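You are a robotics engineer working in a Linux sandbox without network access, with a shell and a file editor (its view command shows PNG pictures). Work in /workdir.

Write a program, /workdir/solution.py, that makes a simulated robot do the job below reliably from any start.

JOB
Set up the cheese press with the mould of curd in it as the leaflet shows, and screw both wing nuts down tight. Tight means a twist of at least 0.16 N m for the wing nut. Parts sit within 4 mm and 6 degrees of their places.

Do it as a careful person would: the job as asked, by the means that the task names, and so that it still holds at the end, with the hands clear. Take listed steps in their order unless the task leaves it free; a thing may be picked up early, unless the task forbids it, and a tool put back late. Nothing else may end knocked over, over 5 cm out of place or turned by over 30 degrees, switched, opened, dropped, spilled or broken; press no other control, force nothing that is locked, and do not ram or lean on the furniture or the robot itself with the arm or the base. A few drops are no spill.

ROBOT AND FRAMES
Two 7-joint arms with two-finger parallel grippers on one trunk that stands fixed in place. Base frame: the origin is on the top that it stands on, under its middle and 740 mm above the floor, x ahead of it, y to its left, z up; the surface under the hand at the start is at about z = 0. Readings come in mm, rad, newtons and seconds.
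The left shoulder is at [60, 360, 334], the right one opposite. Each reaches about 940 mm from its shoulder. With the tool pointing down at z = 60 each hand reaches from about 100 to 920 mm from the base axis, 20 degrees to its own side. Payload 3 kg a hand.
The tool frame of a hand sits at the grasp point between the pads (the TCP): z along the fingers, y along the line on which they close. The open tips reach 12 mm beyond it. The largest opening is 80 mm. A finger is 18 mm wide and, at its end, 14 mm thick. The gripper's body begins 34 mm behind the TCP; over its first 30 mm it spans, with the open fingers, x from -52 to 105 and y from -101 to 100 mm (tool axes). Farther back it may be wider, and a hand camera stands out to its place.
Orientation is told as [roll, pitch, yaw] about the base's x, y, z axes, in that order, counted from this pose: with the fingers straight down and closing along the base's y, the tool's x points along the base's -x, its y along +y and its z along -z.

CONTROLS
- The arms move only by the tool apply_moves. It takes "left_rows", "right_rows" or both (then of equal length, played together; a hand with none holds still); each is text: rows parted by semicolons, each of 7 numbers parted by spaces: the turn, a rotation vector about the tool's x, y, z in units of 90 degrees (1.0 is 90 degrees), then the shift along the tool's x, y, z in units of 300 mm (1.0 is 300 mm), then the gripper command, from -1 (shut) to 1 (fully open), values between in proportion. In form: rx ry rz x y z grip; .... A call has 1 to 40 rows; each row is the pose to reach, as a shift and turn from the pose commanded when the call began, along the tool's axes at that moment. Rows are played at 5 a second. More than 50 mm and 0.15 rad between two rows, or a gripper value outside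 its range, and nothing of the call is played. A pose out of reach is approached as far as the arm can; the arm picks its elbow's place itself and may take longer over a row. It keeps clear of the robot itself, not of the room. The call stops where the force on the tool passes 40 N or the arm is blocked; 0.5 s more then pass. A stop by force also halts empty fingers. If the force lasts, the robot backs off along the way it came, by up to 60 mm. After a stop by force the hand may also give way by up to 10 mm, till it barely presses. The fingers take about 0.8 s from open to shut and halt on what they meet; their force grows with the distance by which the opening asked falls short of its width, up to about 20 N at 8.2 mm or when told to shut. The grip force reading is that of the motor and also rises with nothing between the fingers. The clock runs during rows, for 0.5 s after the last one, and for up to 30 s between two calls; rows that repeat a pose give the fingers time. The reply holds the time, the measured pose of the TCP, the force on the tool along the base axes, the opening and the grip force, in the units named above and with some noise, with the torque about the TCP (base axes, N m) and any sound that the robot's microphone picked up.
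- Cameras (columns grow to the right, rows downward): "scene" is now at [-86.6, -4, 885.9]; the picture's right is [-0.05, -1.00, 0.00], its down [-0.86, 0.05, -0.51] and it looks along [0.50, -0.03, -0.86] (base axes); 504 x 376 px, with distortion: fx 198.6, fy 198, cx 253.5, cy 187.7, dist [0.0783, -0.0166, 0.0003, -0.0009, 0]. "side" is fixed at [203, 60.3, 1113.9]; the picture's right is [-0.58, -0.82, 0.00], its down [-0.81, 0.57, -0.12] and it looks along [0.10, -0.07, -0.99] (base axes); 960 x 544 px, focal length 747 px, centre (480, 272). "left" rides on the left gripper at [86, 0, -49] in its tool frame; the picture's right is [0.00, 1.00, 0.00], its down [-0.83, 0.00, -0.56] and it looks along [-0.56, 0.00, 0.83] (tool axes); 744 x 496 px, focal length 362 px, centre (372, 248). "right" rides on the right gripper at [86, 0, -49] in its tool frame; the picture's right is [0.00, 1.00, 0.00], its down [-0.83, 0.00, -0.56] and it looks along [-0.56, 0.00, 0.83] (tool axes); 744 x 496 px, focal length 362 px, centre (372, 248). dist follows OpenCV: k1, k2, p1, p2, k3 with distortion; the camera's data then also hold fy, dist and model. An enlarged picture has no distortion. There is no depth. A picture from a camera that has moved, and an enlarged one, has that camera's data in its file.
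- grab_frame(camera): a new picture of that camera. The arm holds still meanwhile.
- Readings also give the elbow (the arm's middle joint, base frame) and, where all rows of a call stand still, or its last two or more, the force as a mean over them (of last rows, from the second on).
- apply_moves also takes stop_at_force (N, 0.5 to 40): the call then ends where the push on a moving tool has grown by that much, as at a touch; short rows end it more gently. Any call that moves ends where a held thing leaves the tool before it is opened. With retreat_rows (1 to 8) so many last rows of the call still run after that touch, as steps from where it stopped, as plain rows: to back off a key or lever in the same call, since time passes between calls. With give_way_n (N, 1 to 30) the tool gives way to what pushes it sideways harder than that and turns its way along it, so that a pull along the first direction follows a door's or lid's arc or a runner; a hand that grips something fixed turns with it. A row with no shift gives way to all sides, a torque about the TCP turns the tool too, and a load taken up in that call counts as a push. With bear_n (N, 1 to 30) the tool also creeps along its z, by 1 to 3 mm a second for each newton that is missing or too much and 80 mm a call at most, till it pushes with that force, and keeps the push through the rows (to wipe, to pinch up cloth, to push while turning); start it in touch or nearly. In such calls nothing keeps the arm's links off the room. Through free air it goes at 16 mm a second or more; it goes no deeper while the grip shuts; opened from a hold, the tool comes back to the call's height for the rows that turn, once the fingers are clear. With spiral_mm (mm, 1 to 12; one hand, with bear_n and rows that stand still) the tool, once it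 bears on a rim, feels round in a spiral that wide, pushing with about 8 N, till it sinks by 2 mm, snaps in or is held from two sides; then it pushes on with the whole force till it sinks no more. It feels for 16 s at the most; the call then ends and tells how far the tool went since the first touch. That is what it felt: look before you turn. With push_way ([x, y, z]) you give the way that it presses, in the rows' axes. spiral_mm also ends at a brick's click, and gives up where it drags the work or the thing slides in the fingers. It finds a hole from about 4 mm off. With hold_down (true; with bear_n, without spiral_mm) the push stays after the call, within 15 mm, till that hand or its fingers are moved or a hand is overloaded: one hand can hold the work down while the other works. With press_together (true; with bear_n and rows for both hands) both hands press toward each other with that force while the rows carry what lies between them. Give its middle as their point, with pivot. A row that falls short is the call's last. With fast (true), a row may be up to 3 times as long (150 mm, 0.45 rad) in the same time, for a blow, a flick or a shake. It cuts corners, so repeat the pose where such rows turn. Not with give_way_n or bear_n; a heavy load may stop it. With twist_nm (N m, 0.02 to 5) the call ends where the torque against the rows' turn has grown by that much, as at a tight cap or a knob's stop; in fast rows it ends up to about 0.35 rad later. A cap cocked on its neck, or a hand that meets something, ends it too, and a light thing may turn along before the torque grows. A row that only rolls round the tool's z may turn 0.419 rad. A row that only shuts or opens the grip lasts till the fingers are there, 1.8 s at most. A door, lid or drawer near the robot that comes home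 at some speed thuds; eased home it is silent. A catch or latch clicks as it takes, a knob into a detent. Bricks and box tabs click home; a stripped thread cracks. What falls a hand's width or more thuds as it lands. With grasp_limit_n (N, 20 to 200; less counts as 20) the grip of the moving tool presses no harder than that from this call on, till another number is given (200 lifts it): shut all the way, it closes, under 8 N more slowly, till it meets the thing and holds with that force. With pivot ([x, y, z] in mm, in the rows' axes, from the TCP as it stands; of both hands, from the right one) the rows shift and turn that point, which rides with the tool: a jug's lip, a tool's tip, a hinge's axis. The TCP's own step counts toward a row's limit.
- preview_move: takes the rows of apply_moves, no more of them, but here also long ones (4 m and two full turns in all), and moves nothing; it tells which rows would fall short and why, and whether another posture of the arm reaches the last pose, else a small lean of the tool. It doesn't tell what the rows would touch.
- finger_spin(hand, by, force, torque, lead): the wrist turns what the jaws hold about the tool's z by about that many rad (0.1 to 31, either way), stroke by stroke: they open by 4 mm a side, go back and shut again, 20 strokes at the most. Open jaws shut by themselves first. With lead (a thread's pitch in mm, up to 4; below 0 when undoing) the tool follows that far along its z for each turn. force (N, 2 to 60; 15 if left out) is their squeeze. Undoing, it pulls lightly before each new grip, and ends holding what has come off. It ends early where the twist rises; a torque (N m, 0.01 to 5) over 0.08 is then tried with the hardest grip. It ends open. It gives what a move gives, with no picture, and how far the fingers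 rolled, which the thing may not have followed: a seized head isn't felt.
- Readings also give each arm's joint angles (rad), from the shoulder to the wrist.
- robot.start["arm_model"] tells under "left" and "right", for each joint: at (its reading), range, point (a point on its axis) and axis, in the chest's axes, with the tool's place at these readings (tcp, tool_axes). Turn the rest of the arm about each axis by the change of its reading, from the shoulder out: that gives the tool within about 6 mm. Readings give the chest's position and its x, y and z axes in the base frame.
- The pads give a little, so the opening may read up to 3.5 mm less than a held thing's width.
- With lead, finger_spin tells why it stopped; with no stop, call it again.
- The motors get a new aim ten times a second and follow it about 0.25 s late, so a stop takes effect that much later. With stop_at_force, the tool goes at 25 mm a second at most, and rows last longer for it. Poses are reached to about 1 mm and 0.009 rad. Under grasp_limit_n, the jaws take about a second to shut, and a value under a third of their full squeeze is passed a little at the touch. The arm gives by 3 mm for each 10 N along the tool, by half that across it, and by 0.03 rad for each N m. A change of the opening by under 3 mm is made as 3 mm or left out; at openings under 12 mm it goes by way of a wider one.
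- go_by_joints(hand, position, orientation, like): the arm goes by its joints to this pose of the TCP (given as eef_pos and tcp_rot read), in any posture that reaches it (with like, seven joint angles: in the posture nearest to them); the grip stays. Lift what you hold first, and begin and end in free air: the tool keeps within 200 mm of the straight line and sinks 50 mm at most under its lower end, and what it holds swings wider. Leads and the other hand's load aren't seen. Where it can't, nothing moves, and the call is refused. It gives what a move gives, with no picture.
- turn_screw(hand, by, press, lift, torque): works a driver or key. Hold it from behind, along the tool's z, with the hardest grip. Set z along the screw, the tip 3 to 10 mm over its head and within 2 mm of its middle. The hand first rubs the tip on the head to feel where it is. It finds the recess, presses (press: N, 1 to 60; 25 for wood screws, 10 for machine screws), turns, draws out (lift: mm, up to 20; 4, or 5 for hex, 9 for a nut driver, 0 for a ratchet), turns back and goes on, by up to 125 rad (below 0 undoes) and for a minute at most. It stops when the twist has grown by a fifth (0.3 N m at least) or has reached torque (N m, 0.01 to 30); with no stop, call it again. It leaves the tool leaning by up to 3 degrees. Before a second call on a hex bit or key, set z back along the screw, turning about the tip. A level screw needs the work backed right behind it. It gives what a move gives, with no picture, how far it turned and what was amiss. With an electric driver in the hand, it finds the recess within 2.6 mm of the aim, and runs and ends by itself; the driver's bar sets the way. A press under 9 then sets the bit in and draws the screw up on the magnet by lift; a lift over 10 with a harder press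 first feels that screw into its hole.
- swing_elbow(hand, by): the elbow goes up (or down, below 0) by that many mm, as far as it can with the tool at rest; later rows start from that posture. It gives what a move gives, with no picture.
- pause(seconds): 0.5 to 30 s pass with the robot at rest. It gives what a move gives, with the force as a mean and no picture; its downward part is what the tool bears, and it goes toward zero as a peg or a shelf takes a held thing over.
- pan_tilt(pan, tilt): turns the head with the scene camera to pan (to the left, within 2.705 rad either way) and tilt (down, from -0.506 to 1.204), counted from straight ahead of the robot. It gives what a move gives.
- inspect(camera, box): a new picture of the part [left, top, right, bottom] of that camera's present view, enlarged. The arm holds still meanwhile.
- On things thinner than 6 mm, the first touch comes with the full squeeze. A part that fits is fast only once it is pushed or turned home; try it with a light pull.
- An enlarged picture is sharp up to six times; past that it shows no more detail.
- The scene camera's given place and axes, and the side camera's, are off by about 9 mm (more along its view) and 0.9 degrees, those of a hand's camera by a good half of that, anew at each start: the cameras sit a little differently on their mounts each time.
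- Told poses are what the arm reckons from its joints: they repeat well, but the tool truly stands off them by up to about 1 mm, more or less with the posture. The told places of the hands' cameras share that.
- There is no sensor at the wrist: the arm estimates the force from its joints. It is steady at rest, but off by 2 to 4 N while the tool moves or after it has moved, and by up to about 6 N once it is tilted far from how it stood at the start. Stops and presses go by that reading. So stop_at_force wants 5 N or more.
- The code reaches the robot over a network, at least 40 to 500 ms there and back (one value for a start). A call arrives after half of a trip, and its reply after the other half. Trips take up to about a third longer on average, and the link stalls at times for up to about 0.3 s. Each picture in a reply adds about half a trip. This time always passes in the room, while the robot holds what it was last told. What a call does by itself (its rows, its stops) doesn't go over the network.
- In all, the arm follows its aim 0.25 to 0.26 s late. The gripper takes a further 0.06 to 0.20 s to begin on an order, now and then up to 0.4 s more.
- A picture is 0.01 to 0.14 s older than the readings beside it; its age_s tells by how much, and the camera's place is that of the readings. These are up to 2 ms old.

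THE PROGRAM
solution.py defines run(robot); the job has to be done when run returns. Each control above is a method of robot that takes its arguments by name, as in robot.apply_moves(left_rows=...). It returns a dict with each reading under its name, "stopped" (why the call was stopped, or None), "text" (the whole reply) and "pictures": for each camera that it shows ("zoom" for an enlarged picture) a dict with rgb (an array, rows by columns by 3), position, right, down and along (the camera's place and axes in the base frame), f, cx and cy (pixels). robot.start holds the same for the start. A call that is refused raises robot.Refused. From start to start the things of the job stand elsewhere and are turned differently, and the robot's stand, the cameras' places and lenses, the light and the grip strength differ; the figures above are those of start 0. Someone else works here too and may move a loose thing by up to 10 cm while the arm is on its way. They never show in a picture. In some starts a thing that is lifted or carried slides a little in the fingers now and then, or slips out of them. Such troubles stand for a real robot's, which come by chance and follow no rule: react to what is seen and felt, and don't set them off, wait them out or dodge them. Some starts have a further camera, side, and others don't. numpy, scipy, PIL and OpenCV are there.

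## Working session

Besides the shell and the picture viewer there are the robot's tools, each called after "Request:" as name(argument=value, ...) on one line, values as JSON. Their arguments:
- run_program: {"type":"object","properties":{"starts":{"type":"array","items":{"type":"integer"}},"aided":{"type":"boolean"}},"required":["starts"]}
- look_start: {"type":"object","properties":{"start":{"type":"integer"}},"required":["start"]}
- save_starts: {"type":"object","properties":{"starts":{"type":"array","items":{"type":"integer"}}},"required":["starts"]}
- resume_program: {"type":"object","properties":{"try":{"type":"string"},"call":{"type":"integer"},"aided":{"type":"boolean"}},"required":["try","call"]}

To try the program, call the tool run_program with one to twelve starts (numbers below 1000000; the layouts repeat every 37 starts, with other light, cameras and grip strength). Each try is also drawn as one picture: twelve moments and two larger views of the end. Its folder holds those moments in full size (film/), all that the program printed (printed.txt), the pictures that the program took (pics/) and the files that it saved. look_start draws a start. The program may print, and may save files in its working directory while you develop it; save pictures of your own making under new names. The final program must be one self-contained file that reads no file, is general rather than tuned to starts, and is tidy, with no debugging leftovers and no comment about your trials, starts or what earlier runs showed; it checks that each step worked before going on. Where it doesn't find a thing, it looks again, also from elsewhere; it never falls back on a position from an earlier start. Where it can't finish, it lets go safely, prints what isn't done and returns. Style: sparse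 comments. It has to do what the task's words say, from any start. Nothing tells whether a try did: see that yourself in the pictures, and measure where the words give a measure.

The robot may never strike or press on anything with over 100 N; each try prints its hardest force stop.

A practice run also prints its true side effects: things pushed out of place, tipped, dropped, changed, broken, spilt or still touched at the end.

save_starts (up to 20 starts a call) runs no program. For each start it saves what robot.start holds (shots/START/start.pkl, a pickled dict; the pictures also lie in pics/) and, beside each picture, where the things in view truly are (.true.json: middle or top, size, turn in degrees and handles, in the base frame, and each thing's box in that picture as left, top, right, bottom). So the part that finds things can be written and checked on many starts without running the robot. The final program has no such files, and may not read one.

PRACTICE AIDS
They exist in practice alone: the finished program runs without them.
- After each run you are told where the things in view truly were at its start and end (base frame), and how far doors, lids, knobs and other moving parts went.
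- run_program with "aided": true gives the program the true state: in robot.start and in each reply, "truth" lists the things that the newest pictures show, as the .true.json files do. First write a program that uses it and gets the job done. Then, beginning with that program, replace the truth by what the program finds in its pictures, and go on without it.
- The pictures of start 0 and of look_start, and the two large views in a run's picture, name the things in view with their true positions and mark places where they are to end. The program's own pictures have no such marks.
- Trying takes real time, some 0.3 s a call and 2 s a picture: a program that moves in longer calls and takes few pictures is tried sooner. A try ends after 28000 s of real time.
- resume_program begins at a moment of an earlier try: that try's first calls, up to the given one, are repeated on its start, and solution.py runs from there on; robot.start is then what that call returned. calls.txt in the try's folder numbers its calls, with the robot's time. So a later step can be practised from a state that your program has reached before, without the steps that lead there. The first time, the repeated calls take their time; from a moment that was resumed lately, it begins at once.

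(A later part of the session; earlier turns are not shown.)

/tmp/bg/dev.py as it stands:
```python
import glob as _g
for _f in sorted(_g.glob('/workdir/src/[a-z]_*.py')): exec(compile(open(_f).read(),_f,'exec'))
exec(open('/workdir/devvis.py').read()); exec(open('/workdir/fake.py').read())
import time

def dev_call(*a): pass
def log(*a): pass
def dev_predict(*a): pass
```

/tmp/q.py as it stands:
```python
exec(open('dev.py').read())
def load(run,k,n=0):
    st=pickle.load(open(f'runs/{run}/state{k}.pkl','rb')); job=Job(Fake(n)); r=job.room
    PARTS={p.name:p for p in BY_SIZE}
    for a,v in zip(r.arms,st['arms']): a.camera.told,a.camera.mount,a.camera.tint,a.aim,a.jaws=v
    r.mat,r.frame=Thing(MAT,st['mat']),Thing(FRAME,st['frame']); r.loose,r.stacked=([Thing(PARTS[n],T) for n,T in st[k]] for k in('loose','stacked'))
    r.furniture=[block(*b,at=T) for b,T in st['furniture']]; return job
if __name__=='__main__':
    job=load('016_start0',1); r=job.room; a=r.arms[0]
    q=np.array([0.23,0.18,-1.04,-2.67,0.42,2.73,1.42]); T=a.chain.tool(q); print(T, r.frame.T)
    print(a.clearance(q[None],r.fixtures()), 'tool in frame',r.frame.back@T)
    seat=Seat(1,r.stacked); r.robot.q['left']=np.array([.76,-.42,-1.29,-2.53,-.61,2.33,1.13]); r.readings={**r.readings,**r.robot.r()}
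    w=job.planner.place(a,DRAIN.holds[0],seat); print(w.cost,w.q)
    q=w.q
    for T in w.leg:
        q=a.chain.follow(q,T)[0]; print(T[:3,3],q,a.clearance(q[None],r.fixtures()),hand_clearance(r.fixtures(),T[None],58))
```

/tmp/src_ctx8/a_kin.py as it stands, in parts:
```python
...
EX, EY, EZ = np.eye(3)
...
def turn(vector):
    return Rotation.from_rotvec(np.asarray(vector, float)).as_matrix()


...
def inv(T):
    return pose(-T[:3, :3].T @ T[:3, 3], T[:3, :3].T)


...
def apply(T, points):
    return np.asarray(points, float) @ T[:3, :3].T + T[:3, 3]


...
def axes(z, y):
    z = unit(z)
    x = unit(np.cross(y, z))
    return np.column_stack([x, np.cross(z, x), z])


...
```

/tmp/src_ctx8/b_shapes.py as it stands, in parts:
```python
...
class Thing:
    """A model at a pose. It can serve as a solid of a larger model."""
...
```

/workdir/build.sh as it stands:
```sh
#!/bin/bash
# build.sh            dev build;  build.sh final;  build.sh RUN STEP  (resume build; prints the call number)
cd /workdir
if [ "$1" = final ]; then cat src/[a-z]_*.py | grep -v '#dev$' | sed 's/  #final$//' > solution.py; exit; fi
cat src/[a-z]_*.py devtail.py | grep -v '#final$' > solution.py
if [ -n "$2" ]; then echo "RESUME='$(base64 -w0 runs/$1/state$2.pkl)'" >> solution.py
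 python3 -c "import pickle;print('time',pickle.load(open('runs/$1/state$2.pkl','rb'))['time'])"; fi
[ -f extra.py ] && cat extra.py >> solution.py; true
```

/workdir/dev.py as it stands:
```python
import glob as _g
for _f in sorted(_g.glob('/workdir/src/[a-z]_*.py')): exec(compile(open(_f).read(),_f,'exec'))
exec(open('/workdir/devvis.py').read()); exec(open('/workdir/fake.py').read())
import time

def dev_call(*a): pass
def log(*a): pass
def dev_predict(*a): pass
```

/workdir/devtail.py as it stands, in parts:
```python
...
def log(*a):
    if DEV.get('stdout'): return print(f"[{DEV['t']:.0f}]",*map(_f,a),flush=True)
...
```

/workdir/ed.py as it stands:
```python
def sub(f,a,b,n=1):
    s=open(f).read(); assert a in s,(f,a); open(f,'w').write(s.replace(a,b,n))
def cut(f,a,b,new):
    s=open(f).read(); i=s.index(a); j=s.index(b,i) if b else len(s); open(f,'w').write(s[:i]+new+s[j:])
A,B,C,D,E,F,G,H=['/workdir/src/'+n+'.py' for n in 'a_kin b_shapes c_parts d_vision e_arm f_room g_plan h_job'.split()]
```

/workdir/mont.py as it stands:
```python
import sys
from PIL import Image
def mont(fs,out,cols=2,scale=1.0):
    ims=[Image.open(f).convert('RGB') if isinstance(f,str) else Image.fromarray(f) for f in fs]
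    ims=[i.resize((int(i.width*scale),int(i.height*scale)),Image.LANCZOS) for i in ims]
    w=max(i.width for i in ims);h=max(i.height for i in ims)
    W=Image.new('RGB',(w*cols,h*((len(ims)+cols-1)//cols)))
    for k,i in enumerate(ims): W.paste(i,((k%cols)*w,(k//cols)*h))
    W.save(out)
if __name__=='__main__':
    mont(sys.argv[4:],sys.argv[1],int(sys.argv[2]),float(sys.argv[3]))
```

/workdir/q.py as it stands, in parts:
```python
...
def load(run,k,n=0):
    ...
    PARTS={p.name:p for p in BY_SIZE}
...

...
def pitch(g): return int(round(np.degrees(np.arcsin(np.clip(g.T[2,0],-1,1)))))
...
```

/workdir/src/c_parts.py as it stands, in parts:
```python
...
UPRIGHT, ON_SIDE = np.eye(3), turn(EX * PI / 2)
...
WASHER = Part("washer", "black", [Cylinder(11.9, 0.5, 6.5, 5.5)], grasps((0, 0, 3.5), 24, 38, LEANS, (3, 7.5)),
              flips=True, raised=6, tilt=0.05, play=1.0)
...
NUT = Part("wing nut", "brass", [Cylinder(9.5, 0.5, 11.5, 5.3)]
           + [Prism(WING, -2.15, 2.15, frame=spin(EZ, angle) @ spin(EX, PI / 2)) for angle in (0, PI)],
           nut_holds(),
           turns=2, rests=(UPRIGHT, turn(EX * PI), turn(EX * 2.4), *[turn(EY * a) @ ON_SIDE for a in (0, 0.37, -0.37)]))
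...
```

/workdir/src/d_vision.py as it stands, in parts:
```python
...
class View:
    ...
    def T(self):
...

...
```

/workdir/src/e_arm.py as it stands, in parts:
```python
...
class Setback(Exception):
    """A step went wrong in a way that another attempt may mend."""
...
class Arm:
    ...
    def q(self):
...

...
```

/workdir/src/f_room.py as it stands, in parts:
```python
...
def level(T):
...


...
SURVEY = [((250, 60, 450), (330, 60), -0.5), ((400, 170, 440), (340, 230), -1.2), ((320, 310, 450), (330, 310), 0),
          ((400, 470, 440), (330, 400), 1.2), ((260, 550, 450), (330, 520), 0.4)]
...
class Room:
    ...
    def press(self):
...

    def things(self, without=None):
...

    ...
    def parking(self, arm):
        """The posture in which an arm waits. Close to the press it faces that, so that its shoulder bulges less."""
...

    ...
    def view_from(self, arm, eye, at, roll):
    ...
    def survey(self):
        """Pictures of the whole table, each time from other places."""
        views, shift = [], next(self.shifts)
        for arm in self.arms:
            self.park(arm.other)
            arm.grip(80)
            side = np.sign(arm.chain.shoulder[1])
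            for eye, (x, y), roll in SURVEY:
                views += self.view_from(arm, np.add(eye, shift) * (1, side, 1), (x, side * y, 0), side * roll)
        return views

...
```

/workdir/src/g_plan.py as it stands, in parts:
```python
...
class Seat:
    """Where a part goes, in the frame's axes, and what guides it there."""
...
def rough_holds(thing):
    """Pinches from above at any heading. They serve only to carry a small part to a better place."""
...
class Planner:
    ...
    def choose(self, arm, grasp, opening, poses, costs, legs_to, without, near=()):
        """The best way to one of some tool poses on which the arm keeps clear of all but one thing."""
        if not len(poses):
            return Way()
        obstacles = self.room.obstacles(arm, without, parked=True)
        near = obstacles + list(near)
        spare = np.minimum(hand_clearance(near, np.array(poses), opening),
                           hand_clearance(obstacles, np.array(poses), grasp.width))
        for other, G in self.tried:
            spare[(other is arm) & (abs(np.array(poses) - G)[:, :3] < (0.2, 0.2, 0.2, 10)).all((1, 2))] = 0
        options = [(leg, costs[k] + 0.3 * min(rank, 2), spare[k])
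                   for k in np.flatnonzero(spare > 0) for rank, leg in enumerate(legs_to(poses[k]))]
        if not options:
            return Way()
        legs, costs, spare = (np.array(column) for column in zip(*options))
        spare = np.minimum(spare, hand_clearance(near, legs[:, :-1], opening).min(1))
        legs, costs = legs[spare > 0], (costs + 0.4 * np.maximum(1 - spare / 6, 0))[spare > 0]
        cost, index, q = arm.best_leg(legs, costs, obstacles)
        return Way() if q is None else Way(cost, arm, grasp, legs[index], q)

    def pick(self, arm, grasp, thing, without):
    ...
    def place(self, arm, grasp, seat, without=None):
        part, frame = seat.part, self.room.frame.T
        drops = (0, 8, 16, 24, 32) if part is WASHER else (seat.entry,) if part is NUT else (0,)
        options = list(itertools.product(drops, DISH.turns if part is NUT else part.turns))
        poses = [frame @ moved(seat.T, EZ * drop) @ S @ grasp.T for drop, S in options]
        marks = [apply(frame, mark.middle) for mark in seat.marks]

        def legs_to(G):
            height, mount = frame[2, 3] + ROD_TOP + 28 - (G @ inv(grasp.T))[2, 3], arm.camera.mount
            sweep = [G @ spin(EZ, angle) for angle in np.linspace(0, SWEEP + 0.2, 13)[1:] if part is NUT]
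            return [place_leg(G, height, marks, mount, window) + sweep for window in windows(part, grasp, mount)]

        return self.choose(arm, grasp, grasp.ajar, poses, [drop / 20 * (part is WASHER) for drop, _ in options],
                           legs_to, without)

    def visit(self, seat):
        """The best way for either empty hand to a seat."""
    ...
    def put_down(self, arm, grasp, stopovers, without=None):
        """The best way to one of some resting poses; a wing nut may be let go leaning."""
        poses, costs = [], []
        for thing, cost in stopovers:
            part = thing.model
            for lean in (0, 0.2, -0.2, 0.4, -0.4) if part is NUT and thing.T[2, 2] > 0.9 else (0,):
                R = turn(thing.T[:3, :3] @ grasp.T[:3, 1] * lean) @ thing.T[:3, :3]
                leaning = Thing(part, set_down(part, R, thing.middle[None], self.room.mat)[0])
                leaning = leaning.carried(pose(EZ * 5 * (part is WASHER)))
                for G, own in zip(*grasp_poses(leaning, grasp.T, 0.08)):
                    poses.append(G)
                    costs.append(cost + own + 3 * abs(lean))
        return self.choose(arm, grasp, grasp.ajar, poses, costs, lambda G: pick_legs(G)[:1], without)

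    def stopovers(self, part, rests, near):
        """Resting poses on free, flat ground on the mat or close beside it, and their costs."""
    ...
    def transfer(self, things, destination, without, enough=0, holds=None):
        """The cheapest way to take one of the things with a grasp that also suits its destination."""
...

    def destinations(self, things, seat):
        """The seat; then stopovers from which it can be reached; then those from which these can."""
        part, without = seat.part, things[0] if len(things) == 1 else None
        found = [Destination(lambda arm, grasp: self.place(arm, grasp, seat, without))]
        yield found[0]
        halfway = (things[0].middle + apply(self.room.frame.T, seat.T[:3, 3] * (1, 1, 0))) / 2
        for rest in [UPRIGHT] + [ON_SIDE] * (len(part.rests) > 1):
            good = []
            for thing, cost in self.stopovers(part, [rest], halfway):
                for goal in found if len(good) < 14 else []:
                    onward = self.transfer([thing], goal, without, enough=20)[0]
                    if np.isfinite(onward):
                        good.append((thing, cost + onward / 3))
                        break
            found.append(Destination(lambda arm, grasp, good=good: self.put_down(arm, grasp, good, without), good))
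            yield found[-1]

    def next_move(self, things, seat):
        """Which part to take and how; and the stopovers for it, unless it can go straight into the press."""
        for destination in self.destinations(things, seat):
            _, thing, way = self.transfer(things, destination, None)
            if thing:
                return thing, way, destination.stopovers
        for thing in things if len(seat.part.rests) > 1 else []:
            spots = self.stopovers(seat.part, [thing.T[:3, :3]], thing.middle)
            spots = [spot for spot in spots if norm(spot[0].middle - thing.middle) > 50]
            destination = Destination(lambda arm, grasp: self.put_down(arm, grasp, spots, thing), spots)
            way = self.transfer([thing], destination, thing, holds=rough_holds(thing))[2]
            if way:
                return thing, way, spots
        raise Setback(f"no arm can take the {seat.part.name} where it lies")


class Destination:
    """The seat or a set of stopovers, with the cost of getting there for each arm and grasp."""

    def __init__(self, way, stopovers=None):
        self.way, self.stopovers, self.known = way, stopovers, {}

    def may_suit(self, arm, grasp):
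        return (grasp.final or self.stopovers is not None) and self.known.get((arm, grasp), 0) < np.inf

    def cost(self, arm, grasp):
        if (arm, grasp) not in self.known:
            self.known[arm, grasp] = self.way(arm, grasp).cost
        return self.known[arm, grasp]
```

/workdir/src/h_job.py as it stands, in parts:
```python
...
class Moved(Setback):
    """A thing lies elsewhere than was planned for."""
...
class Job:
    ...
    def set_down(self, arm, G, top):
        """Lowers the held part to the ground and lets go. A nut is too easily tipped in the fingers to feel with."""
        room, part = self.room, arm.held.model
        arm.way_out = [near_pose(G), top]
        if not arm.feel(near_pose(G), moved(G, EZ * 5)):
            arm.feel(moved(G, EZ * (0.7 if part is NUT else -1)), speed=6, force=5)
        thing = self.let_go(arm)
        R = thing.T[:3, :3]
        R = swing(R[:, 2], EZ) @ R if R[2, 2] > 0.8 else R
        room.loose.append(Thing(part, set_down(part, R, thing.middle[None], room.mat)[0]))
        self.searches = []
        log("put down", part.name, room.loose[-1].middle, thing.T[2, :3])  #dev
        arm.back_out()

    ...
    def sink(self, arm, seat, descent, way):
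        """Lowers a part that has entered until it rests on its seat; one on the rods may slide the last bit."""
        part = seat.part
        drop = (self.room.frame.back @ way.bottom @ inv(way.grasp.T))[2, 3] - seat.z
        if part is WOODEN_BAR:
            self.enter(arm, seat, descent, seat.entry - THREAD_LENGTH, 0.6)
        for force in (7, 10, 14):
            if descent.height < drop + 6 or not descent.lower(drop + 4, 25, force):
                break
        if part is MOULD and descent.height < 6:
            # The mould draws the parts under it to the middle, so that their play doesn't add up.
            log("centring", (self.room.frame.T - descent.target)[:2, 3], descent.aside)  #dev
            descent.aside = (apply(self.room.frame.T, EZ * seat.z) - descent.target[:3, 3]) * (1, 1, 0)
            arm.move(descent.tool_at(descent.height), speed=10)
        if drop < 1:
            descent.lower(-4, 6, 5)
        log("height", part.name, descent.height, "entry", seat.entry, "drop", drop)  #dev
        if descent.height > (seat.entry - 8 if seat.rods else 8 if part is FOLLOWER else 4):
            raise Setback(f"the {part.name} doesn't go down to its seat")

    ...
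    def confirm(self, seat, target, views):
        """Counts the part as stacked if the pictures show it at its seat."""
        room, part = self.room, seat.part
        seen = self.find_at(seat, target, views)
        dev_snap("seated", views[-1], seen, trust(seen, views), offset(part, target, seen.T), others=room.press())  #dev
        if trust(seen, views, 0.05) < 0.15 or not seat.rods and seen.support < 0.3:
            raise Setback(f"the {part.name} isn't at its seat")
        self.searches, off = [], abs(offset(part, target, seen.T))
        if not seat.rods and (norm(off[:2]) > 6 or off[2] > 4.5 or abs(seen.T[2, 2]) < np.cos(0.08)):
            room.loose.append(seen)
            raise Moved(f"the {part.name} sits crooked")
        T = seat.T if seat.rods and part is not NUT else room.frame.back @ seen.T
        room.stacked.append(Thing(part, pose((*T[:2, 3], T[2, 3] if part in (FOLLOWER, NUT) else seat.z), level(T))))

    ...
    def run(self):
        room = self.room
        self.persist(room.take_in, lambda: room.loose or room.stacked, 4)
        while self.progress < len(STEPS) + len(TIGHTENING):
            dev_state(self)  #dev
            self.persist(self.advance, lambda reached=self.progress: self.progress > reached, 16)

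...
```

View /workdir/v/m.png

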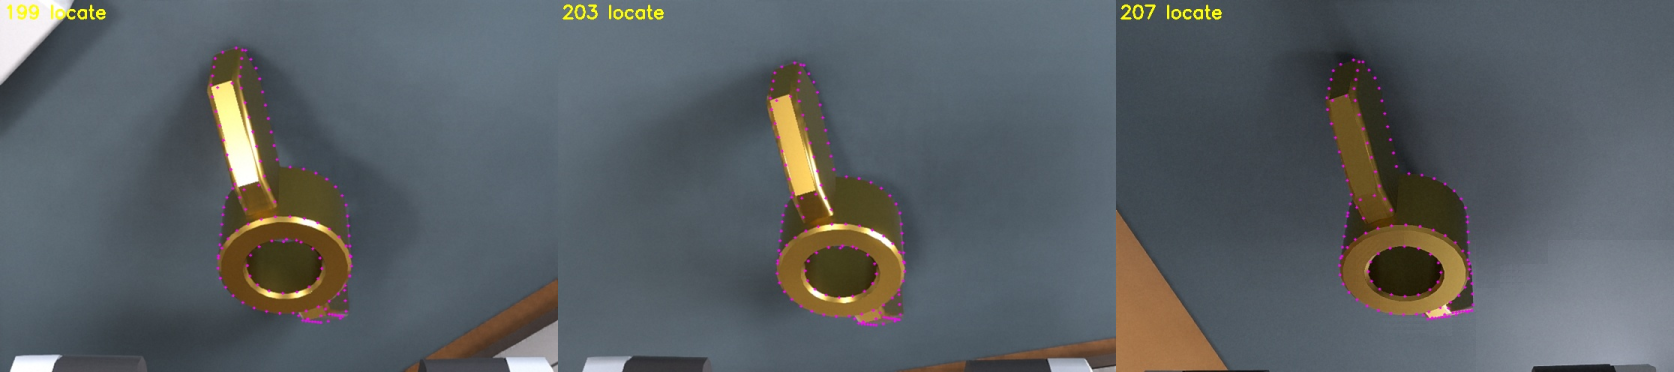

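```bash
cd /workdir && awk '/=== STEP 0/{f=1} /=== STEP 6/{f=0} f' runs/044_start93/log.txt | grep -v "route\|posture\|drift\|locate\|hold\|purchase\|opening" | cut -c1-150; python3 -c "
import pickle,numpy as np
np.set_printoptions(suppress=True,precision=4)
st=pickle.load(open('runs/044_start93/state5.pkl','rb')); print(st['frame']); [print(n,T[:3,3]) for n,T in st['stacked']]"; grep -h centring runs/044*/log.txt; grep -B3 -A3 "passed\|force on the tool is\|over 40" runs/044_start84/log.txt | cut -c1-150 | head -20; grep "stop" runs/044_start84/log.txt | grep -v "changed by" | cut -c1-170
```

```text
[36] === STEP 0 whey dish
[72]   s3 search 0.70/203 0.64
[72] SETBACK the whey dish has moved
[88] pick whey dish right [329.15 206.73  23.97] tilt 0.00 pitch 0.00
[98]   s9 press 0.70/179 [ 0.19 -0.37  0.   -0.    0.    0.05]
[101]   s11 guide 0.52/1076 [-0.01 -0.09  1.35  0.   -0.    0.  ]
[116] entry 0 [0. 0. 0.] -3.71 False
[118]   stop apply_moves the force on the tool changed by as much as was as [ 0.2  1.7 -1.8]
[118] height whey dish -1.21 entry 5.40 drop 0.00
[132]   s13 seated 0.68/333 0.63 [-0.45 -0.18 -1.44  0.27  0.09  0.  ]
[132] === STEP 1 drain plate
[152] pick drain plate left [462.43 224.86  23.33] tilt 0.00 pitch 0.00
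[167]   s19 press 0.67/178 [-0.79 -0.35 -0.    0.   -0.    0.19]
[170]   s21 guide 0.70/790 [ 0.18 -0.28  0.18  0.   -0.    0.  ]
[186] entry 0 [0. 0. 0.] -7.77 False
[188]   stop apply_moves the force on the tool changed by as much as was as [ 2.3 -1.8  2.3]
[188] height drain plate 0.93 entry 18.30 drop -0.01
[202]   s23 seated 0.69/523 0.56 [ 0.74  0.5  -0.05 -0.23  0.07 -0.  ]
[202] === STEP 2 mould
[222] pick mould right [ 526.61 -370.19   55.26] tilt 0.00 pitch 15.00
[235]   s29 press 0.68/265 [ 0.29  0.36 -0.    0.    0.   -0.34]
[238]   s31 guide 0.66/1170 [ 0.36 -0.03  0.67 -0.    0.   -0.01]
[253] entry 0 [0. 0. 0.] -9.03 False
[253] centring [0.21 0.03] [0. 0. 0.]
[256]   stop apply_moves the force on the tool changed by as much as was as [ 0.  -0.2  1.4]
[256] height mould -0.62 entry 14.10 drop 0.01
[271]   s33 seated 0.60/243 0.54 [-2.44  0.72  0.15 -0.06  1.02 -0.01]
[271] === STEP 3 follower
[296] pick follower left [ 285.4  -319.76   25.83] tilt 0.00 pitch 15.00
[305]   s39 press 0.56/295 [ 0.22 -0.07 -0.   -0.   -0.   -0.06]
[308]   s41 guide 0.54/509 [ 0.8  -0.1   0.66 -0.   -0.   -0.01]
[320] entry 0 [0. 0. 0.] -8.31 False
[323]   stop apply_moves the force on the tool changed by as much as was as [-0.9  0.4  2.5]
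[323] height follower -0.51 entry 30.20 drop 0.00
[334]   s43 seated 0.58/293 0.58 [-0.14 -0.65 -0.87 -0.47 -0.51 -0.01]
[334] === STEP 4 pusher
[354]   s48 search 0.84/79 0.33
[357] pick pusher right [ 434.8 -518.7   20. ] tilt 90.00 pitch 58.00
[369]   s50 press 0.56/224 [ 0.16  0.62 -0.   -0.   -0.   -0.01]
[373]   s52 guide 0.62/489 [-0.43 -0.24 -0.4  -0.   -0.   -0.01]
[385] entry 0 [0. 0. 0.] -7.95 False
[388]   stop apply_moves the force on the tool changed by as much as was as [-0.3  1.7  1.3]
[388] height pusher 0.05 entry 18.00 drop 0.00
[399]   s54 seated 0.90/107 0.85 [-0.33  0.02 -0.3  -0.13  0.01 -0.  ]
[399] === STEP 5 wooden bar
[417]   stop apply_moves the force on the tool changed by as much as was as [-0.9  2.   1. ]
[417] SETBACK the fingers met something on their way to the wooden bar
[444] pick wooden bar right [380.73 108.05  30.93] tilt 0.00 pitch 28.00
[452]   s62 press 0.50/100 [ 0.17 -1.16  0.   -0.   -0.   -0.65]
[460]   s64 guide 0.62/290 [-0.15  0.73 -0.03  0.   -0.    0.75]
[470] entry 0 [0. 0. 0.] -13.63 False
[475] entry 0 [0. 0. 0.] -13.62 False
[479]   stop apply_moves the force on the tool changed by as much as was as [ 0.2 -0.5  2.3]
[479] height wooden bar -0.43 entry 81.22 drop -0.00
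[487]   s68 seated 0.68/157 0.61 [ 0.52 -0.07 -1.5  -0.06  1.02 -0.16]
[[  0.9882  -0.1521  -0.0177 305.5646]
 [  0.1521   0.9884  -0.001  -18.5093]
 [  0.0177  -0.0017   0.9998  10.4999]
 [  0.       0.       0.       1.    ]]
whey dish [-0.5154 -0.137  30.5   ]
drain plate [ 0.9202  0.0266 36.    ]
mould [-3.0395  1.1621 44.    ]
follower [-1.7471 -0.0641 98.7788]
pusher [ -1.8593  -0.1996 108.7788]
[282] centring [-0.12  0.51] [0. 0. 0.]
[308] centring [-0.42  0.87] [0. 0. 0.]
[285] centring [-0.48  0.52] [0. 0. 0.]
[258] centring [-0.43  0.37] [0. 0. 0.]
[253] centring [0.21 0.03] [0. 0. 0.]
[268] centring [-0.17  0.5 ] [0. 0. 0.]
[264] centring [-0.22 -0.17] [0. 0. 0.]
[408] centring [-0.22  0.32] [0. 0. 0.]
[1321]   s195 locate 0.67/96 0.65
[1323]   s196 locate 0.62/95 0.60
[1327]   s197 locate 0.65/98 0.62
[1331]   stop apply_moves the force on the tool passed its limit at 47 N (th [0.7 1.2 1.6]
[1331] skim -1.07 -1.07
[1332] pick wing nut left [417.54 264.7   21.19] tilt 90.00 pitch 70.00
[1334] opening 48.30 49.50
[1331]   stop apply_moves the force on the tool passed its limit at 47 N (th [0.7 1.2 1.6]
```

```bash
cd /workdir && cat > /tmp/e6.py <<'EOF'
import sys; sys.path.insert(0,'/workdir')
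from ed import *
sub(H,"if descent.height > (seat.entry - 8 if seat.rods","if descent.height > (seat.entry - 4 if seat.rods")
sub(G,'''        drops = (0, 8, 16, 24, 32) if part is WASHER else (seat.entry,) if part is NUT else (0,)
''','''        drops = np.arange(0, min(seat.entry - 6, 40), 8) if part is WASHER else [seat.entry * (part is NUT)]
''')
sub(G,'''            for lean in (0, 0.2, -0.2, 0.4, -0.4) if part is NUT and thing.T[2, 2] > 0.9 else (0,):''',
'''            may_lean = part is NUT and not grasp.rough and (thing.T[2, 2] > 0.9 or abs(grasp.T[0, 1]) > 0.9)
            for lean in (0, 0.2, -0.2, 0.4, -0.4) if may_lean else (0,):''')
sub(G,'''        for other, G in self.tried:
            spare[(other is arm) & (abs(np.array(poses) - G)[:, :3] < (0.2, 0.2, 0.2, 10)).all((1, 2))] = 0
        options = [(leg, costs[k] + 0.3 * min(rank, 2), spare[k])
                   for k in np.flatnonzero(spare > 0) for rank, leg in enumerate(legs_to(poses[k]))]''',
'''        failed = np.zeros(len(poses))
        for other, G in self.tried:
            failed += (other is arm) & (abs(np.array(poses) - G)[:, :3] < (0.2, 0.2, 0.2, 10)).all((1, 2))
        options = [(leg, costs[k] + 2 * failed[k] + 0.3 * min(rank, 2), spare[k])
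                   for k in np.flatnonzero((spare > 0) & (failed < 2)) for rank, leg in enumerate(legs_to(poses[k]))]''')
sub(G,'''        for thing in things if len(seat.part.rests) > 1 else []:
''','''        for thing in things if len(seat.part.rests) > 1 and self.visit(seat) else []:
''')
sub(H,'''raise Setback(f"the {part.name} isn't at its seat")''','''raise Moved(f"the {part.name} isn't at its seat")''')
sub(H,"self.progress > reached, 16)","self.progress > reached, 24)")
sub(F,'''            for eye, (x, y), roll in SURVEY:
                views += self.view_from(arm, np.add(eye, shift) * (1, side, 1), (x, side * y, 0), side * roll)''',
'''            stretch = (1, side + (side * self.mat.middle[1] > 0) * self.mat.middle[1] / 550 if self.mat else side, 1)
            for eye, at, roll in SURVEY:
                views += self.view_from(arm, np.add(eye, shift) * stretch, np.r_[at, 0] * stretch, side * roll)''')
EOF
python3 /tmp/e6.py; cat > /tmp/r32.py <<'EOF'
import sys,os
os.chdir('/workdir')
__name__='x'
exec(open('/workdir/q.py').read())
def park(r):
    for a in r.arms: r.robot.q[a.side]=r.parking(a)
    r.readings={**r.readings,**r.robot.r()}
job=load('044_start90',14,16); r=job.room; P=job.planner; park(r); seat=Seat(14,r.stacked)
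for k in range(4):
    t0=time.time(); th,way,sp=P.next_move(r.loose,seat); print(th.middle,th.T[:3,2],way.arm.side,way.cost,pitch(way.grasp),way.grasp.rough,way.grasp.T[:3,3],time.time()-t0)
    if sp is None: break
    w=P.put_down(way.arm,way.grasp,sp,th); T=w.leg[-1]@inv(w.grasp.T); print('  ->',T[:3,3],np.degrees(np.arccos(T[2,2])),w.cost)
    R=T[:3,:3]; R=level(T) if R[2,2]>.8 else axes(R[:,2]*(1,1,0),EZ*np.sign(R[2,1]))@turn(EZ*.3)
    r.loose=[Thing(NUT,set_down(NUT,R,apply(T,NUT.middle)[None],r.mat)[0])]
EOF
python3 /tmp/r32.py 2>&1 | cut -c1-300
```

```text
[479.267 224.429  24.102] [ 0. -0. -1.] left 0.6825565482508097 0 True [2.001 0.759 4.609] 27.151288747787476
  -> [479.577 280.809  36.3  ] 179.99995206686333 1.5793234546055535
[479.577 280.809  21.459] [-0.964  0.267  0.   ] left 1.2312528294519824 70 False [ 0.     6.578 17.894] 3.994690418243408
  -> [363.579 398.347  15.699] 22.918311805232943 3.559588150836551
[359.481 400.713  24.15 ] [0. 0. 1.] left 1.8632865209958318 0 False [ 0.  0. 20.] 0.355987548828125
```

```bash
cd /workdir && cat > /tmp/r33.py <<'EOF'
import sys,os
os.chdir('/workdir')
__name__='x'
exec(open('/workdir/q.py').read())
def park(r):
    for a in r.arms: r.robot.q[a.side]=r.parking(a)
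    r.readings={**r.readings,**r.robot.r()}
job=load('044_start90',14,16); r=job.room; P=job.planner; park(r); seat=Seat(14,r.stacked); th=r.loose[0]
print(th.T, apply(r.mat.back,th.middle))
D=list(P.destinations([th],seat))
for g in NUT.holds:
    if g.width<49: continue
    c=[P.pick(a,g,th,th).cost for a in r.arms]
    if min(c)<9: print(np.degrees(np.arctan2(g.T[1,2],-g.T[2,2])).round(),g.T[:3,3].round(),np.round(c,1),[round(float(D[2].cost(a,g)),1) for a in r.arms])
EOF
python3 /tmp/r33.py 2>&1 | cut -c1-300
```

```text
[[  0.912  -0.41    0.    479.267]
 [ -0.41   -0.912  -0.    224.429]
 [  0.      0.     -1.     36.252]
 [  0.      0.      0.      1.   ]] [ 99.645 183.62   24.1  ]
```

```bash
cd /workdir && cat > /tmp/e7.py <<'EOF'
import sys; sys.path.insert(0,'/workdir')
from ed import *
cut(G,"    def destinations(self","class Destination:",'''    def staging(self, part, rest, near, goals, without):
        """The stopovers, in one attitude, from which a part can go on to any of some destinations."""
        good = []
        for thing, cost in self.stopovers(part, [rest], near):
            for goal in goals if len(good) < 14 else []:
                onward = self.transfer([thing], goal, without, enough=20)[0]
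                if np.isfinite(onward):
                    good.append((thing, cost + onward / 3))
                    break
        return Destination(lambda arm, grasp: self.put_down(arm, grasp, good, without), good)

    def next_move(self, things, seat):
        """Which part to take and how; and the stopovers for it, unless it can go straight into the press.

        Failing that it is stood upright, failing that laid on its side, and failing that moved as it lies.
        """
        part, without = seat.part, things[0] if len(things) == 1 else None
        halfway = (things[0].middle + apply(self.room.frame.T, seat.T[:3, 3] * (1, 1, 0))) / 2
        goals = [Destination(lambda arm, grasp: self.place(arm, grasp, seat, without))]
        stages = [(None, things, None), (UPRIGHT, things, None)]
        if len(part.rests) > 1:
            stages += [(ON_SIDE, things, None)] + [(thing.T[:3, :3], [thing], rough_holds(thing)) for thing in things]
        for rest, some, holds in stages:
            if rest is not None:
                goals.append(self.staging(part, rest, halfway, goals[:3], without))
            _, thing, way = self.transfer(some, goals[-1], None, holds=holds)
            if thing:
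                return thing, way, goals[-1].stopovers
        raise Setback(f"no arm can take the {part.name} where it lies")


''')
sub(H,"        self.searches = []\n        log(\"put down\"","        self.searches = []\n        self.planner.tried.clear()\n        log(\"put down\"")
EOF
python3 /tmp/e7.py; sed -i 's/R=T\[:3,:3\]; R=level(T) if R\[2,2\]>.8 else/R=T[:3,:3]; R=R if way.grasp.rough else level(T) if R[2,2]>.8 else/; s/range(4)/range(5)/' /tmp/r32.py; python3 /tmp/r32.py 2>&1 | cut -c1-300
```

```text
[479.267 224.429  24.102] [ 0. -0. -1.] left 0.8515322407300938 -23 True [ 3.832 -0.622  4.925] 49.57001328468323
  -> [379.497 380.729  36.3  ] 179.99995208207295 4.484651603869512
[379.497 380.729  24.15 ] [ 0. -0. -1.] left 1.275851410979807 -50 False [-0.    -9.193  7.787] 32.109901428222656
  -> [459.545 332.701  23.695] 101.45915590261646 5.23307293306192
[459.545 320.793  21.459] [-0. -1.  0.] left 2.1693045215582663 80 False [ 0.     6.894 16.716] 9.778809309005737
  -> [299.481 405.397  15.699] 22.91831180523296 4.43679079016144
[299.481 400.665  24.15 ] [0. 0. 1.] left 1.5808907373057353 0 False [ 0.  0. 20.] 0.3201103210449219
```

```bash
cd /workdir && ./build.sh && python3 -c "import ast;ast.parse(open('solution.py').read())"
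```

```text
(no output)
```

Request:
run_program(starts=[97,98,99,100,101,102,103,104])

```text
start 97: the program ran to its end; ended at 2143 s after 1211 calls; force stops 0; side effects: none; picture: runs/045_start97/film.png
truly, at the start (base frame, mm): cheese press frame middle [268.0, -60.0, 135.0], turned -90.0 degrees; whey dish middle [255.0, 225.0, 24.0], turned -90.0 degrees; drain plate middle [412.0, 225.0, 23.0], turned -90.0 degrees; mould of curd middle [422.0, -325.0, 55.0], turned -90.0 degrees; round follower middle [235.0, -320.0, 26.0], turned -90.0 degrees; pusher block middle [273.0, -479.0, 40.0], turned -161.0 degrees; wooden press bar middle [330.0, 108.0, 31.0], turned 0.0 degrees; metal top bar middle [330.0, -228.0, 26.0], turned 0.0 degrees; thick washer middle [210.0, -420.0, 24.0], turned -90.0 degrees; thick washer middle [316.0, -420.0, 24.0], turned -90.0 degrees; pressure spring middle [148.0, 279.0, 16.0], turned -161.0 degrees; thick washer middle [263.0, -420.0, 24.0], turned -90.0 degrees; thick washer middle [369.0, -420.0, 24.0], turned -90.0 degrees; pressure spring middle [314.0, 353.0, 28.0], turned -66.0 degrees; wing nut middle [370.0, 327.0, 24.0], turned -90.0 degrees; wing nut middle [440.0, 327.0, 24.0], turned -90.0 degrees
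truly, at the end (base frame, mm): cheese press frame middle [268.0, -60.0, 135.0], turned -90.0 degrees; whey dish middle [268.0, -59.0, 55.0], turned -45.0 degrees; drain plate middle [268.0, -58.0, 59.0], turned -28.0 degrees; mould of curd middle [269.0, -58.0, 98.0], turned -73.0 degrees; round follower middle [269.0, -59.0, 125.0], turned 180.0 degrees; pusher block middle [268.0, -59.0, 148.0], turned -140.0 degrees; wooden press bar middle [269.0, -60.0, 185.0], turned -90.0 degrees; metal top bar middle [268.0, -60.0, 237.0], turned 90.0 degrees; thick washer middle [269.0, 35.0, 244.0], turned -143.0 degrees; thick washer middle [267.0, -155.0, 244.0], turned -46.0 degrees; pressure spring middle [269.0, -154.0, 217.0], turned -102.0 degrees; thick washer middle [268.0, -155.0, 197.0], turned -14.0 degrees; thick washer middle [269.0, 35.0, 197.0], turned -136.0 degrees; pressure spring middle [268.0, 34.0, 217.0], turned -92.0 degrees; wing nut middle [268.0, 35.0, 262.0], turned 143.0 degrees; wing nut middle [268.0, -155.0, 262.0], turned -90.0 degrees
The press is set up and tight.

start 98: the program ran to its end; ended at 1910 s after 1016 calls; force stops 0; side effects: none; picture: runs/045_start98/film.png
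truly, at the start (base frame, mm): cheese press frame middle [310.0, -37.0, 135.0], turned 171.0 degrees; whey dish middle [305.0, 275.0, 24.0], turned -90.0 degrees; drain plate middle [462.0, 275.0, 23.0], turned -90.0 degrees; mould of curd middle [527.0, -319.0, 55.0], turned -21.0 degrees; round follower middle [263.0, -272.0, 26.0], turned -113.0 degrees; pusher block middle [514.0, -467.0, 20.0], turned 174.0 degrees; wooden press bar middle [380.0, 158.0, 31.0], turned 0.0 degrees; metal top bar middle [380.0, -178.0, 26.0], turned 0.0 degrees; thick washer middle [260.0, -370.0, 24.0], turned -90.0 degrees; thick washer middle [366.0, -370.0, 24.0], turned -90.0 degrees; pressure spring middle [209.0, 135.0, 16.0], turned 5.0 degrees; thick washer middle [313.0, -370.0, 24.0], turned -90.0 degrees; thick washer middle [419.0, -370.0, 24.0], turned -90.0 degrees; pressure spring middle [366.0, 408.0, 28.0], turned 147.0 degrees; wing nut middle [440.0, 403.0, 22.0], turned -21.0 degrees; wing nut middle [490.0, 377.0, 24.0], turned -90.0 degrees
truly, at the end (base frame, mm): cheese press frame middle [310.0, -37.0, 135.0], turned 171.0 degrees; whey dish middle [310.0, -38.0, 55.0], turned -84.0 degrees; drain plate middle [310.0, -37.0, 59.0], turned 156.0 degrees; mould of curd middle [310.0, -37.0, 98.0], turned -75.0 degrees; round follower middle [310.0, -37.0, 125.0], turned 132.0 degrees; pusher block middle [310.0, -37.0, 148.0], turned -155.0 degrees; wooden press bar middle [310.0, -37.0, 185.0], turned -10.0 degrees; metal top bar middle [310.0, -37.0, 237.0], turned -9.0 degrees; thick washer middle [404.0, -53.0, 244.0], turned -129.0 degrees; thick washer middle [403.0, -53.0, 197.0], turned -176.0 degrees; pressure spring middle [403.0, -52.0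, 217.0], turned 36.0 degrees; thick washer middle [216.0, -22.0, 244.0], turned 110.0 degrees; thick washer middle [216.0, -22.0, 197.0], turned -85.0 degrees; pressure spring middle [216.0, -22.0, 217.0], turned 149.0 degrees; wing nut middle [404.0, -52.0, 262.0], turned 126.0 degrees; wing nut middle [216.0, -22.0, 261.0], turned -69.0 degrees
The press is set up and tight.

start 99: the program ran to its end; ended at 1923 s after 1126 calls; force stops 0; side effects: none; picture: runs/045_start99/film.png
truly, at the start (base frame, mm): cheese press frame middle [268.0, -10.0, 135.0], turned -90.0 degrees; whey dish middle [255.0, 275.0, 24.0], turned -90.0 degrees; drain plate middle [412.0, 275.0, 23.0], turned -90.0 degrees; mould of curd middle [422.0, -275.0, 55.0], turned -90.0 degrees; round follower middle [235.0, -270.0, 26.0], turned -90.0 degrees; pusher block middle [529.0, -398.0, 20.0], turned 90.0 degrees; wooden press bar middle [330.0, 158.0, 31.0], turned 0.0 degrees; metal top bar middle [330.0, -178.0, 26.0], turned 0.0 degrees; thick washer middle [210.0, -370.0, 24.0], turned -90.0 degrees; thick washer middle [316.0, -370.0, 24.0], turned -90.0 degrees; pressure spring middle [116.0, 191.0, 16.0], turned 68.0 degrees; thick washer middle [263.0, -370.0, 24.0], turned -90.0 degrees; thick washer middle [369.0, -370.0, 24.0], turned -90.0 degrees; pressure spring middle [267.0, 401.0, 28.0], turned 153.0 degrees; wing nut middle [384.0, 396.0, 22.0], turned -94.0 degrees; wing nut middle [425.0, 421.0, 11.0], turned 90.0 degrees
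truly, at the end (base frame, mm): cheese press frame middle [268.0, -10.0, 135.0], turned -90.0 degrees; whey dish middle [268.0, -9.0, 55.0], turned 150.0 degrees; drain plate middle [268.0, -10.0, 59.0], turned -150.0 degrees; mould of curd middle [269.0, -9.0, 98.0], turned -135.0 degrees; round follower middle [269.0, -9.0, 125.0], turned -135.0 degrees; pusher block middle [268.0, -9.0, 148.0], turned 64.0 degrees; wooden press bar middle [268.0, -9.0, 185.0], turned -90.0 degrees; metal top bar middle [269.0, -9.0, 237.0], turned 90.0 degrees; thick washer middle [268.0, -105.0, 244.0], turned -96.0 degrees; thick washer middle [268.0, -104.0, 197.0], turned -13.0 degrees; pressure spring middle [269.0, -104.0, 217.0], turned 119.0 degrees; thick washer middle [268.0, 85.0, 244.0], turned -149.0 degrees; thick washer middle [268.0, 86.0, 197.0], turned -91.0 degrees; pressure spring middle [268.0, 85.0, 217.0], turned -166.0 degrees; wing nut middle [268.0, 85.0, 262.0], turned 119.0 degrees; wing nut middle [268.0, -105.0, 262.0], turned -60.0 degrees
The press is set up and tight.

start 100: the program ran to its end; ended at 1875 s after 1075 calls; force stops 0; side effects: none; picture: runs/045_start100/film.png
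truly, at the start (base frame, mm): cheese press frame middle [262.0, -29.0, 135.0], turned -90.0 degrees; whey dish middle [248.0, 256.0, 24.0], turned -90.0 degrees; drain plate middle [405.0, 256.0, 23.0], turned -90.0 degrees; mould of curd middle [460.0, -297.0, 55.0], turned -157.0 degrees; round follower middle [230.0, -289.0, 26.0], turned -90.0 degrees; pusher block middle [354.0, -259.0, 40.0], turned 12.0 degrees; wooden press bar middle [323.0, 139.0, 31.0], turned 0.0 degrees; metal top bar middle [325.0, -197.0, 26.0], turned 0.0 degrees; thick washer middle [206.0, -390.0, 24.0], turned -90.0 degrees; thick washer middle [312.0, -389.0, 24.0], turned -90.0 degrees; pressure spring middle [143.0, 428.0, 16.0], turned -88.0 degrees; thick washer middle [259.0, -389.0, 24.0], turned -90.0 degrees; thick washer middle [365.0, -389.0, 24.0], turned -90.0 degrees; pressure spring middle [281.0, 372.0, 28.0], turned 149.0 degrees; wing nut middle [337.0, 366.0, 22.0], turned 15.0 degrees; wing nut middle [432.0, 359.0, 24.0], turned -90.0 degrees
truly, at the end (base frame, mm): cheese press frame middle [262.0, -29.0, 135.0], turned -90.0 degrees; whey dish middle [261.0, -29.0, 55.0], turned -45.0 degrees; drain plate middle [260.0, -29.0, 59.0], turned -72.0 degrees; mould of curd middle [261.0, -28.0, 98.0], turned -171.0 degrees; round follower middle [262.0, -28.0, 125.0], turned -15.0 degrees; pusher block middle [262.0, -28.0, 148.0], turned -61.0 degrees; wooden press bar middle [262.0, -29.0, 185.0], turned -90.0 degrees; metal top bar middle [262.0, -29.0, 237.0], turned -90.0 degrees; thick washer middle [263.0, -124.0, 244.0], turned -112.0 degrees; thick washer middle [263.0, -124.0, 197.0], turned -103.0 degrees; pressure spring middle [263.0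, -124.0, 217.0], turned -113.0 degrees; thick washer middle [262.0, 66.0, 244.0], turned -135.0 degrees; thick washer middle [261.0, 66.0, 197.0], turned -148.0 degrees; pressure spring middle [262.0, 66.0, 217.0], turned -147.0 degrees; wing nut middle [262.0, -124.0, 262.0], turned 45.0 degrees; wing nut middle [261.0, 66.0, 262.0], turned -90.0 degrees
The press is set up and tight.

start 101: the program ran to its end; ended at 1750 s after 1286 calls; force stops 0; side effects: none; picture: runs/045_start101/film.png
truly, at the start (base frame, mm): cheese press frame middle [318.0, 140.0, 135.0], turned -90.0 degrees; whey dish middle [305.0, 425.0, 24.0], turned -90.0 degrees; drain plate middle [462.0, 425.0, 23.0], turned -90.0 degrees; mould of curd middle [379.0, -124.0, 55.0], turned 113.0 degrees; round follower middle [161.0, -213.0, 14.0], turned -9.0 degrees; pusher block middle [345.0, -309.0, 20.0], turned -1.0 degrees; wooden press bar middle [380.0, 308.0, 31.0], turned 0.0 degrees; metal top bar middle [380.0, -28.0, 26.0], turned 0.0 degrees; thick washer middle [260.0, -220.0, 24.0], turned -90.0 degrees; thick washer middle [366.0, -220.0, 24.0], turned -90.0 degrees; pressure spring middle [198.0, 527.0, 16.0], turned -17.0 degrees; thick washer middle [313.0, -220.0, 24.0], turned -90.0 degrees; thick washer middle [419.0, -220.0, 24.0], turned -90.0 degrees; pressure spring middle [344.0, 544.0, 28.0], turned 82.0 degrees; wing nut middle [420.0, 527.0, 24.0], turned -90.0 degrees; wing nut middle [490.0, 527.0, 24.0], turned -90.0 degrees
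truly, at the end (base frame, mm): cheese press frame middle [318.0, 140.0, 135.0], turned -90.0 degrees; whey dish middle [318.0, 139.0, 55.0], turned -135.0 degrees; drain plate middle [318.0, 139.0, 59.0], turned -150.0 degrees; mould of curd middle [318.0, 138.0, 98.0], turned -97.0 degrees; round follower middle [318.0, 139.0, 125.0], turned -84.0 degrees; pusher block middle [318.0, 140.0, 148.0], turned 139.0 degrees; wooden press bar middle [318.0, 140.0, 185.0], turned -90.0 degrees; metal top bar middle [318.0, 139.0, 237.0], turned 90.0 degrees; thick washer middle [318.0, 235.0, 244.0], turned -120.0 degrees; thick washer middle [317.0, 45.0, 197.0], turned 1.0 degrees; pressure spring middle [317.0, 46.0, 217.0], turned -71.0 degrees; thick washer middle [317.0, 44.0, 244.0], turned 0.0 degrees; thick washer middle [318.0, 235.0, 197.0], turned 88.0 degrees; pressure spring middle [318.0, 235.0, 217.0], turned -16.0 degrees; wing nut middle [317.0, 45.0, 262.0], turned 167.0 degrees; wing nut middle [318.0, 235.0, 262.0], turned -91.0 degrees
The press is set up and tight.

start 102: the program ran to its end; ended at 1993 s after 1159 calls; force stops 0; side effects: none; picture: runs/045_start102/film.png
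truly, at the start (base frame, mm): cheese press frame middle [318.0, 140.0, 135.0], turned -90.0 degrees; whey dish middle [305.0, 425.0, 24.0], turned -90.0 degrees; drain plate middle [462.0, 425.0, 23.0], turned -90.0 degrees; mould of curd middle [561.0, -267.0, 50.0], turned 99.0 degrees; round follower middle [162.0, -220.0, 14.0], turned 45.0 degrees; pusher block middle [360.0, -140.0, 40.0], turned 106.0 degrees; wooden press bar middle [380.0, 308.0, 31.0], turned 0.0 degrees; metal top bar middle [380.0, -28.0, 26.0], turned 0.0 degrees; thick washer middle [260.0, -220.0, 24.0], turned -90.0 degrees; thick washer middle [366.0, -220.0, 24.0], turned -90.0 degrees; pressure spring middle [272.0, 542.0, 28.0], turned 101.0 degrees; thick washer middle [313.0, -220.0, 24.0], turned -90.0 degrees; thick washer middle [419.0, -220.0, 24.0], turned -90.0 degrees; pressure spring middle [314.0, 551.0, 28.0], turned 29.0 degrees; wing nut middle [420.0, 527.0, 24.0], turned -90.0 degrees; wing nut middle [463.0, 554.0, 22.0], turned -104.0 degrees
truly, at the end (base frame, mm): cheese press frame middle [318.0, 140.0, 135.0], turned -90.0 degrees; whey dish middle [318.0, 139.0, 55.0], turned -119.0 degrees; drain plate middle [319.0, 138.0, 59.0], turned -162.0 degrees; mould of curd middle [319.0, 137.0, 98.0], turned -106.0 degrees; round follower middle [318.0, 138.0, 125.0], turned -9.0 degrees; pusher block middle [318.0, 139.0, 148.0], turned 146.0 degrees; wooden press bar middle [318.0, 141.0, 185.0], turned -90.0 degrees; metal top bar middle [318.0, 139.0, 237.0], turned 90.0 degrees; thick washer middle [318.0, 235.0, 197.0], turned -120.0 degrees; thick washer middle [318.0, 45.0, 244.0], turned 180.0 degrees; pressure spring middle [318.0, 235.0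, 217.0], turned -22.0 degrees; thick washer middle [318.0, 46.0, 197.0], turned 165.0 degrees; thick washer middle [318.0, 234.0, 244.0], turned -66.0 degrees; pressure spring middle [318.0, 46.0, 217.0], turned 8.0 degrees; wing nut middle [318.0, 235.0, 262.0], turned -90.0 degrees; wing nut middle [318.0, 45.0, 262.0], turned -75.0 degrees
The press is set up and tight.

start 103: the program ran to its end; ended at 1150 s after 704 calls; force stops 0; side effects: none; picture: runs/045_start103/film.png
truly, at the start (base frame, mm): cheese press frame middle [318.0, 40.0, 135.0], turned -90.0 degrees; whey dish middle [305.0, 325.0, 24.0], turned -90.0 degrees; drain plate middle [462.0, 325.0, 23.0], turned -90.0 degrees; mould of curd middle [524.0, -236.0, 55.0], turned 158.0 degrees; round follower middle [210.0, -235.0, 23.0], turned -110.0 degrees; pusher block middle [473.0, -367.0, 40.0], turned -63.0 degrees; wooden press bar middle [380.0, 208.0, 31.0], turned 0.0 degrees; metal top bar middle [380.0, -128.0, 26.0], turned 0.0 degrees; thick washer middle [260.0, -320.0, 24.0], turned -90.0 degrees; thick washer middle [366.0, -320.0, 24.0], turned -90.0 degrees; pressure spring middle [166.0, 398.0, 16.0], turned 59.0 degrees; thick washer middle [313.0, -320.0, 24.0], turned -90.0 degrees; thick washer middle [419.0, -320.0, 24.0], turned -90.0 degrees; pressure spring middle [306.0, 449.0, 28.0], turned -116.0 degrees; wing nut middle [420.0, 427.0, 24.0], turned -90.0 degrees; wing nut middle [490.0, 427.0, 24.0], turned -90.0 degrees
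truly, at the end (base frame, mm): cheese press frame middle [318.0, 40.0, 135.0], turned -90.0 degrees; whey dish middle [318.0, 39.0, 55.0], turned 119.0 degrees; drain plate middle [318.0, 40.0, 59.0], turned -120.0 degrees; mould of curd middle [317.0, 39.0, 98.0], turned 173.0 degrees; round follower middle [318.0, 40.0, 125.0], turned -168.0 degrees; pusher block middle [317.0, 41.0, 148.0], turned 90.0 degrees; wooden press bar middle [318.0, 40.0, 185.0], turned -90.0 degrees; metal top bar middle [380.0, -128.0, 26.0], turned 0.0 degrees; thick washer middle [260.0, -320.0, 24.0], turned -90.0 degrees; thick washer middle [318.0, -55.0, 198.0], turned -135.0 degrees; pressure spring middle [166.0, 398.0, 16.0], turned 59.0 degrees; thick washer middle [313.0, -320.0, 24.0], turned -90.0 degrees; thick washer middle [318.0, 135.0, 197.0], turned 29.0 degrees; pressure spring middle [318.0, 134.0, 217.0], turned -173.0 degrees; wing nut middle [420.0, 427.0, 24.0], turned -90.0 degrees; wing nut middle [490.0, 427.0, 24.0], turned -90.0 degrees
Stopped: the left arm stopped: it fell short.
Not done: put in the spring, put in the metal bar, put in the washer, put in the washer, put in the wing nut, put in the wing nut, tighten a wing nut, tighten a wing nut.

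start 104: the program ran to its end; ended at 1150 s after 667 calls; force stops 0; side effects: none; picture: runs/045_start104/film.png
truly, at the start (base frame, mm): cheese press frame middle [318.0, -60.0, 135.0], turned -90.0 degrees; whey dish middle [305.0, 225.0, 24.0], turned -90.0 degrees; drain plate middle [462.0, 225.0, 23.0], turned -90.0 degrees; mould of curd middle [472.0, -325.0, 55.0], turned -90.0 degrees; round follower middle [302.0, -330.0, 26.0], turned -116.0 degrees; pusher block middle [384.0, -479.0, 40.0], turned 135.0 degrees; wooden press bar middle [380.0, 108.0, 31.0], turned 0.0 degrees; metal top bar middle [380.0, -228.0, 26.0], turned 0.0 degrees; thick washer middle [260.0, -420.0, 24.0], turned -90.0 degrees; thick washer middle [366.0, -420.0, 24.0], turned -90.0 degrees; pressure spring middle [172.0, 332.0, 16.0], turned 148.0 degrees; thick washer middle [313.0, -420.0, 24.0], turned -90.0 degrees; thick washer middle [419.0, -420.0, 24.0], turned -90.0 degrees; pressure spring middle [306.0, 339.0, 28.0], turned 125.0 degrees; wing nut middle [398.0, 371.0, 11.0], turned -90.0 degrees; wing nut middle [511.0, 355.0, 22.0], turned -57.0 degrees
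truly, at the end (base frame, mm): cheese press frame middle [318.0, -60.0, 135.0], turned -90.0 degrees; whey dish middle [318.0, -60.0, 55.0], turned -134.0 degrees; drain plate middle [319.0, -60.0, 59.0], turned 164.0 degrees; mould of curd middle [318.0, -60.0, 98.0], turned -30.0 degrees; round follower middle [318.0, -60.0, 125.0], turned -42.0 degrees; pusher block middle [318.0, -60.0, 148.0], turned -147.0 degrees; wooden press bar middle [318.0, -60.0, 185.0], turned -90.0 degrees; metal top bar middle [380.0, -228.0, 26.0], turned 0.0 degrees; thick washer middle [260.0, -420.0, 24.0], turned -90.0 degrees; thick washer middle [318.0, -155.0, 198.0], turned -135.0 degrees; pressure spring middle [172.0, 332.0, 16.0], turned 148.0 degrees; thick washer middle [313.0, -420.0, 24.0], turned -90.0 degrees; thick washer middle [318.0, 35.0, 197.0], turned -146.0 degrees; pressure spring middle [318.0, 34.0, 217.0], turned -139.0 degrees; wing nut middle [398.0, 371.0, 11.0], turned -90.0 degrees; wing nut middle [524.0, 374.0, 12.0], turned 1.0 degrees
Stopped: no arm can take the spring where it lies.
Not done: put in the spring, put in the metal bar, put in the washer, put in the washer, put in the wing nut, put in the wing nut, tighten a wing nut, tighten a wing nut.
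```

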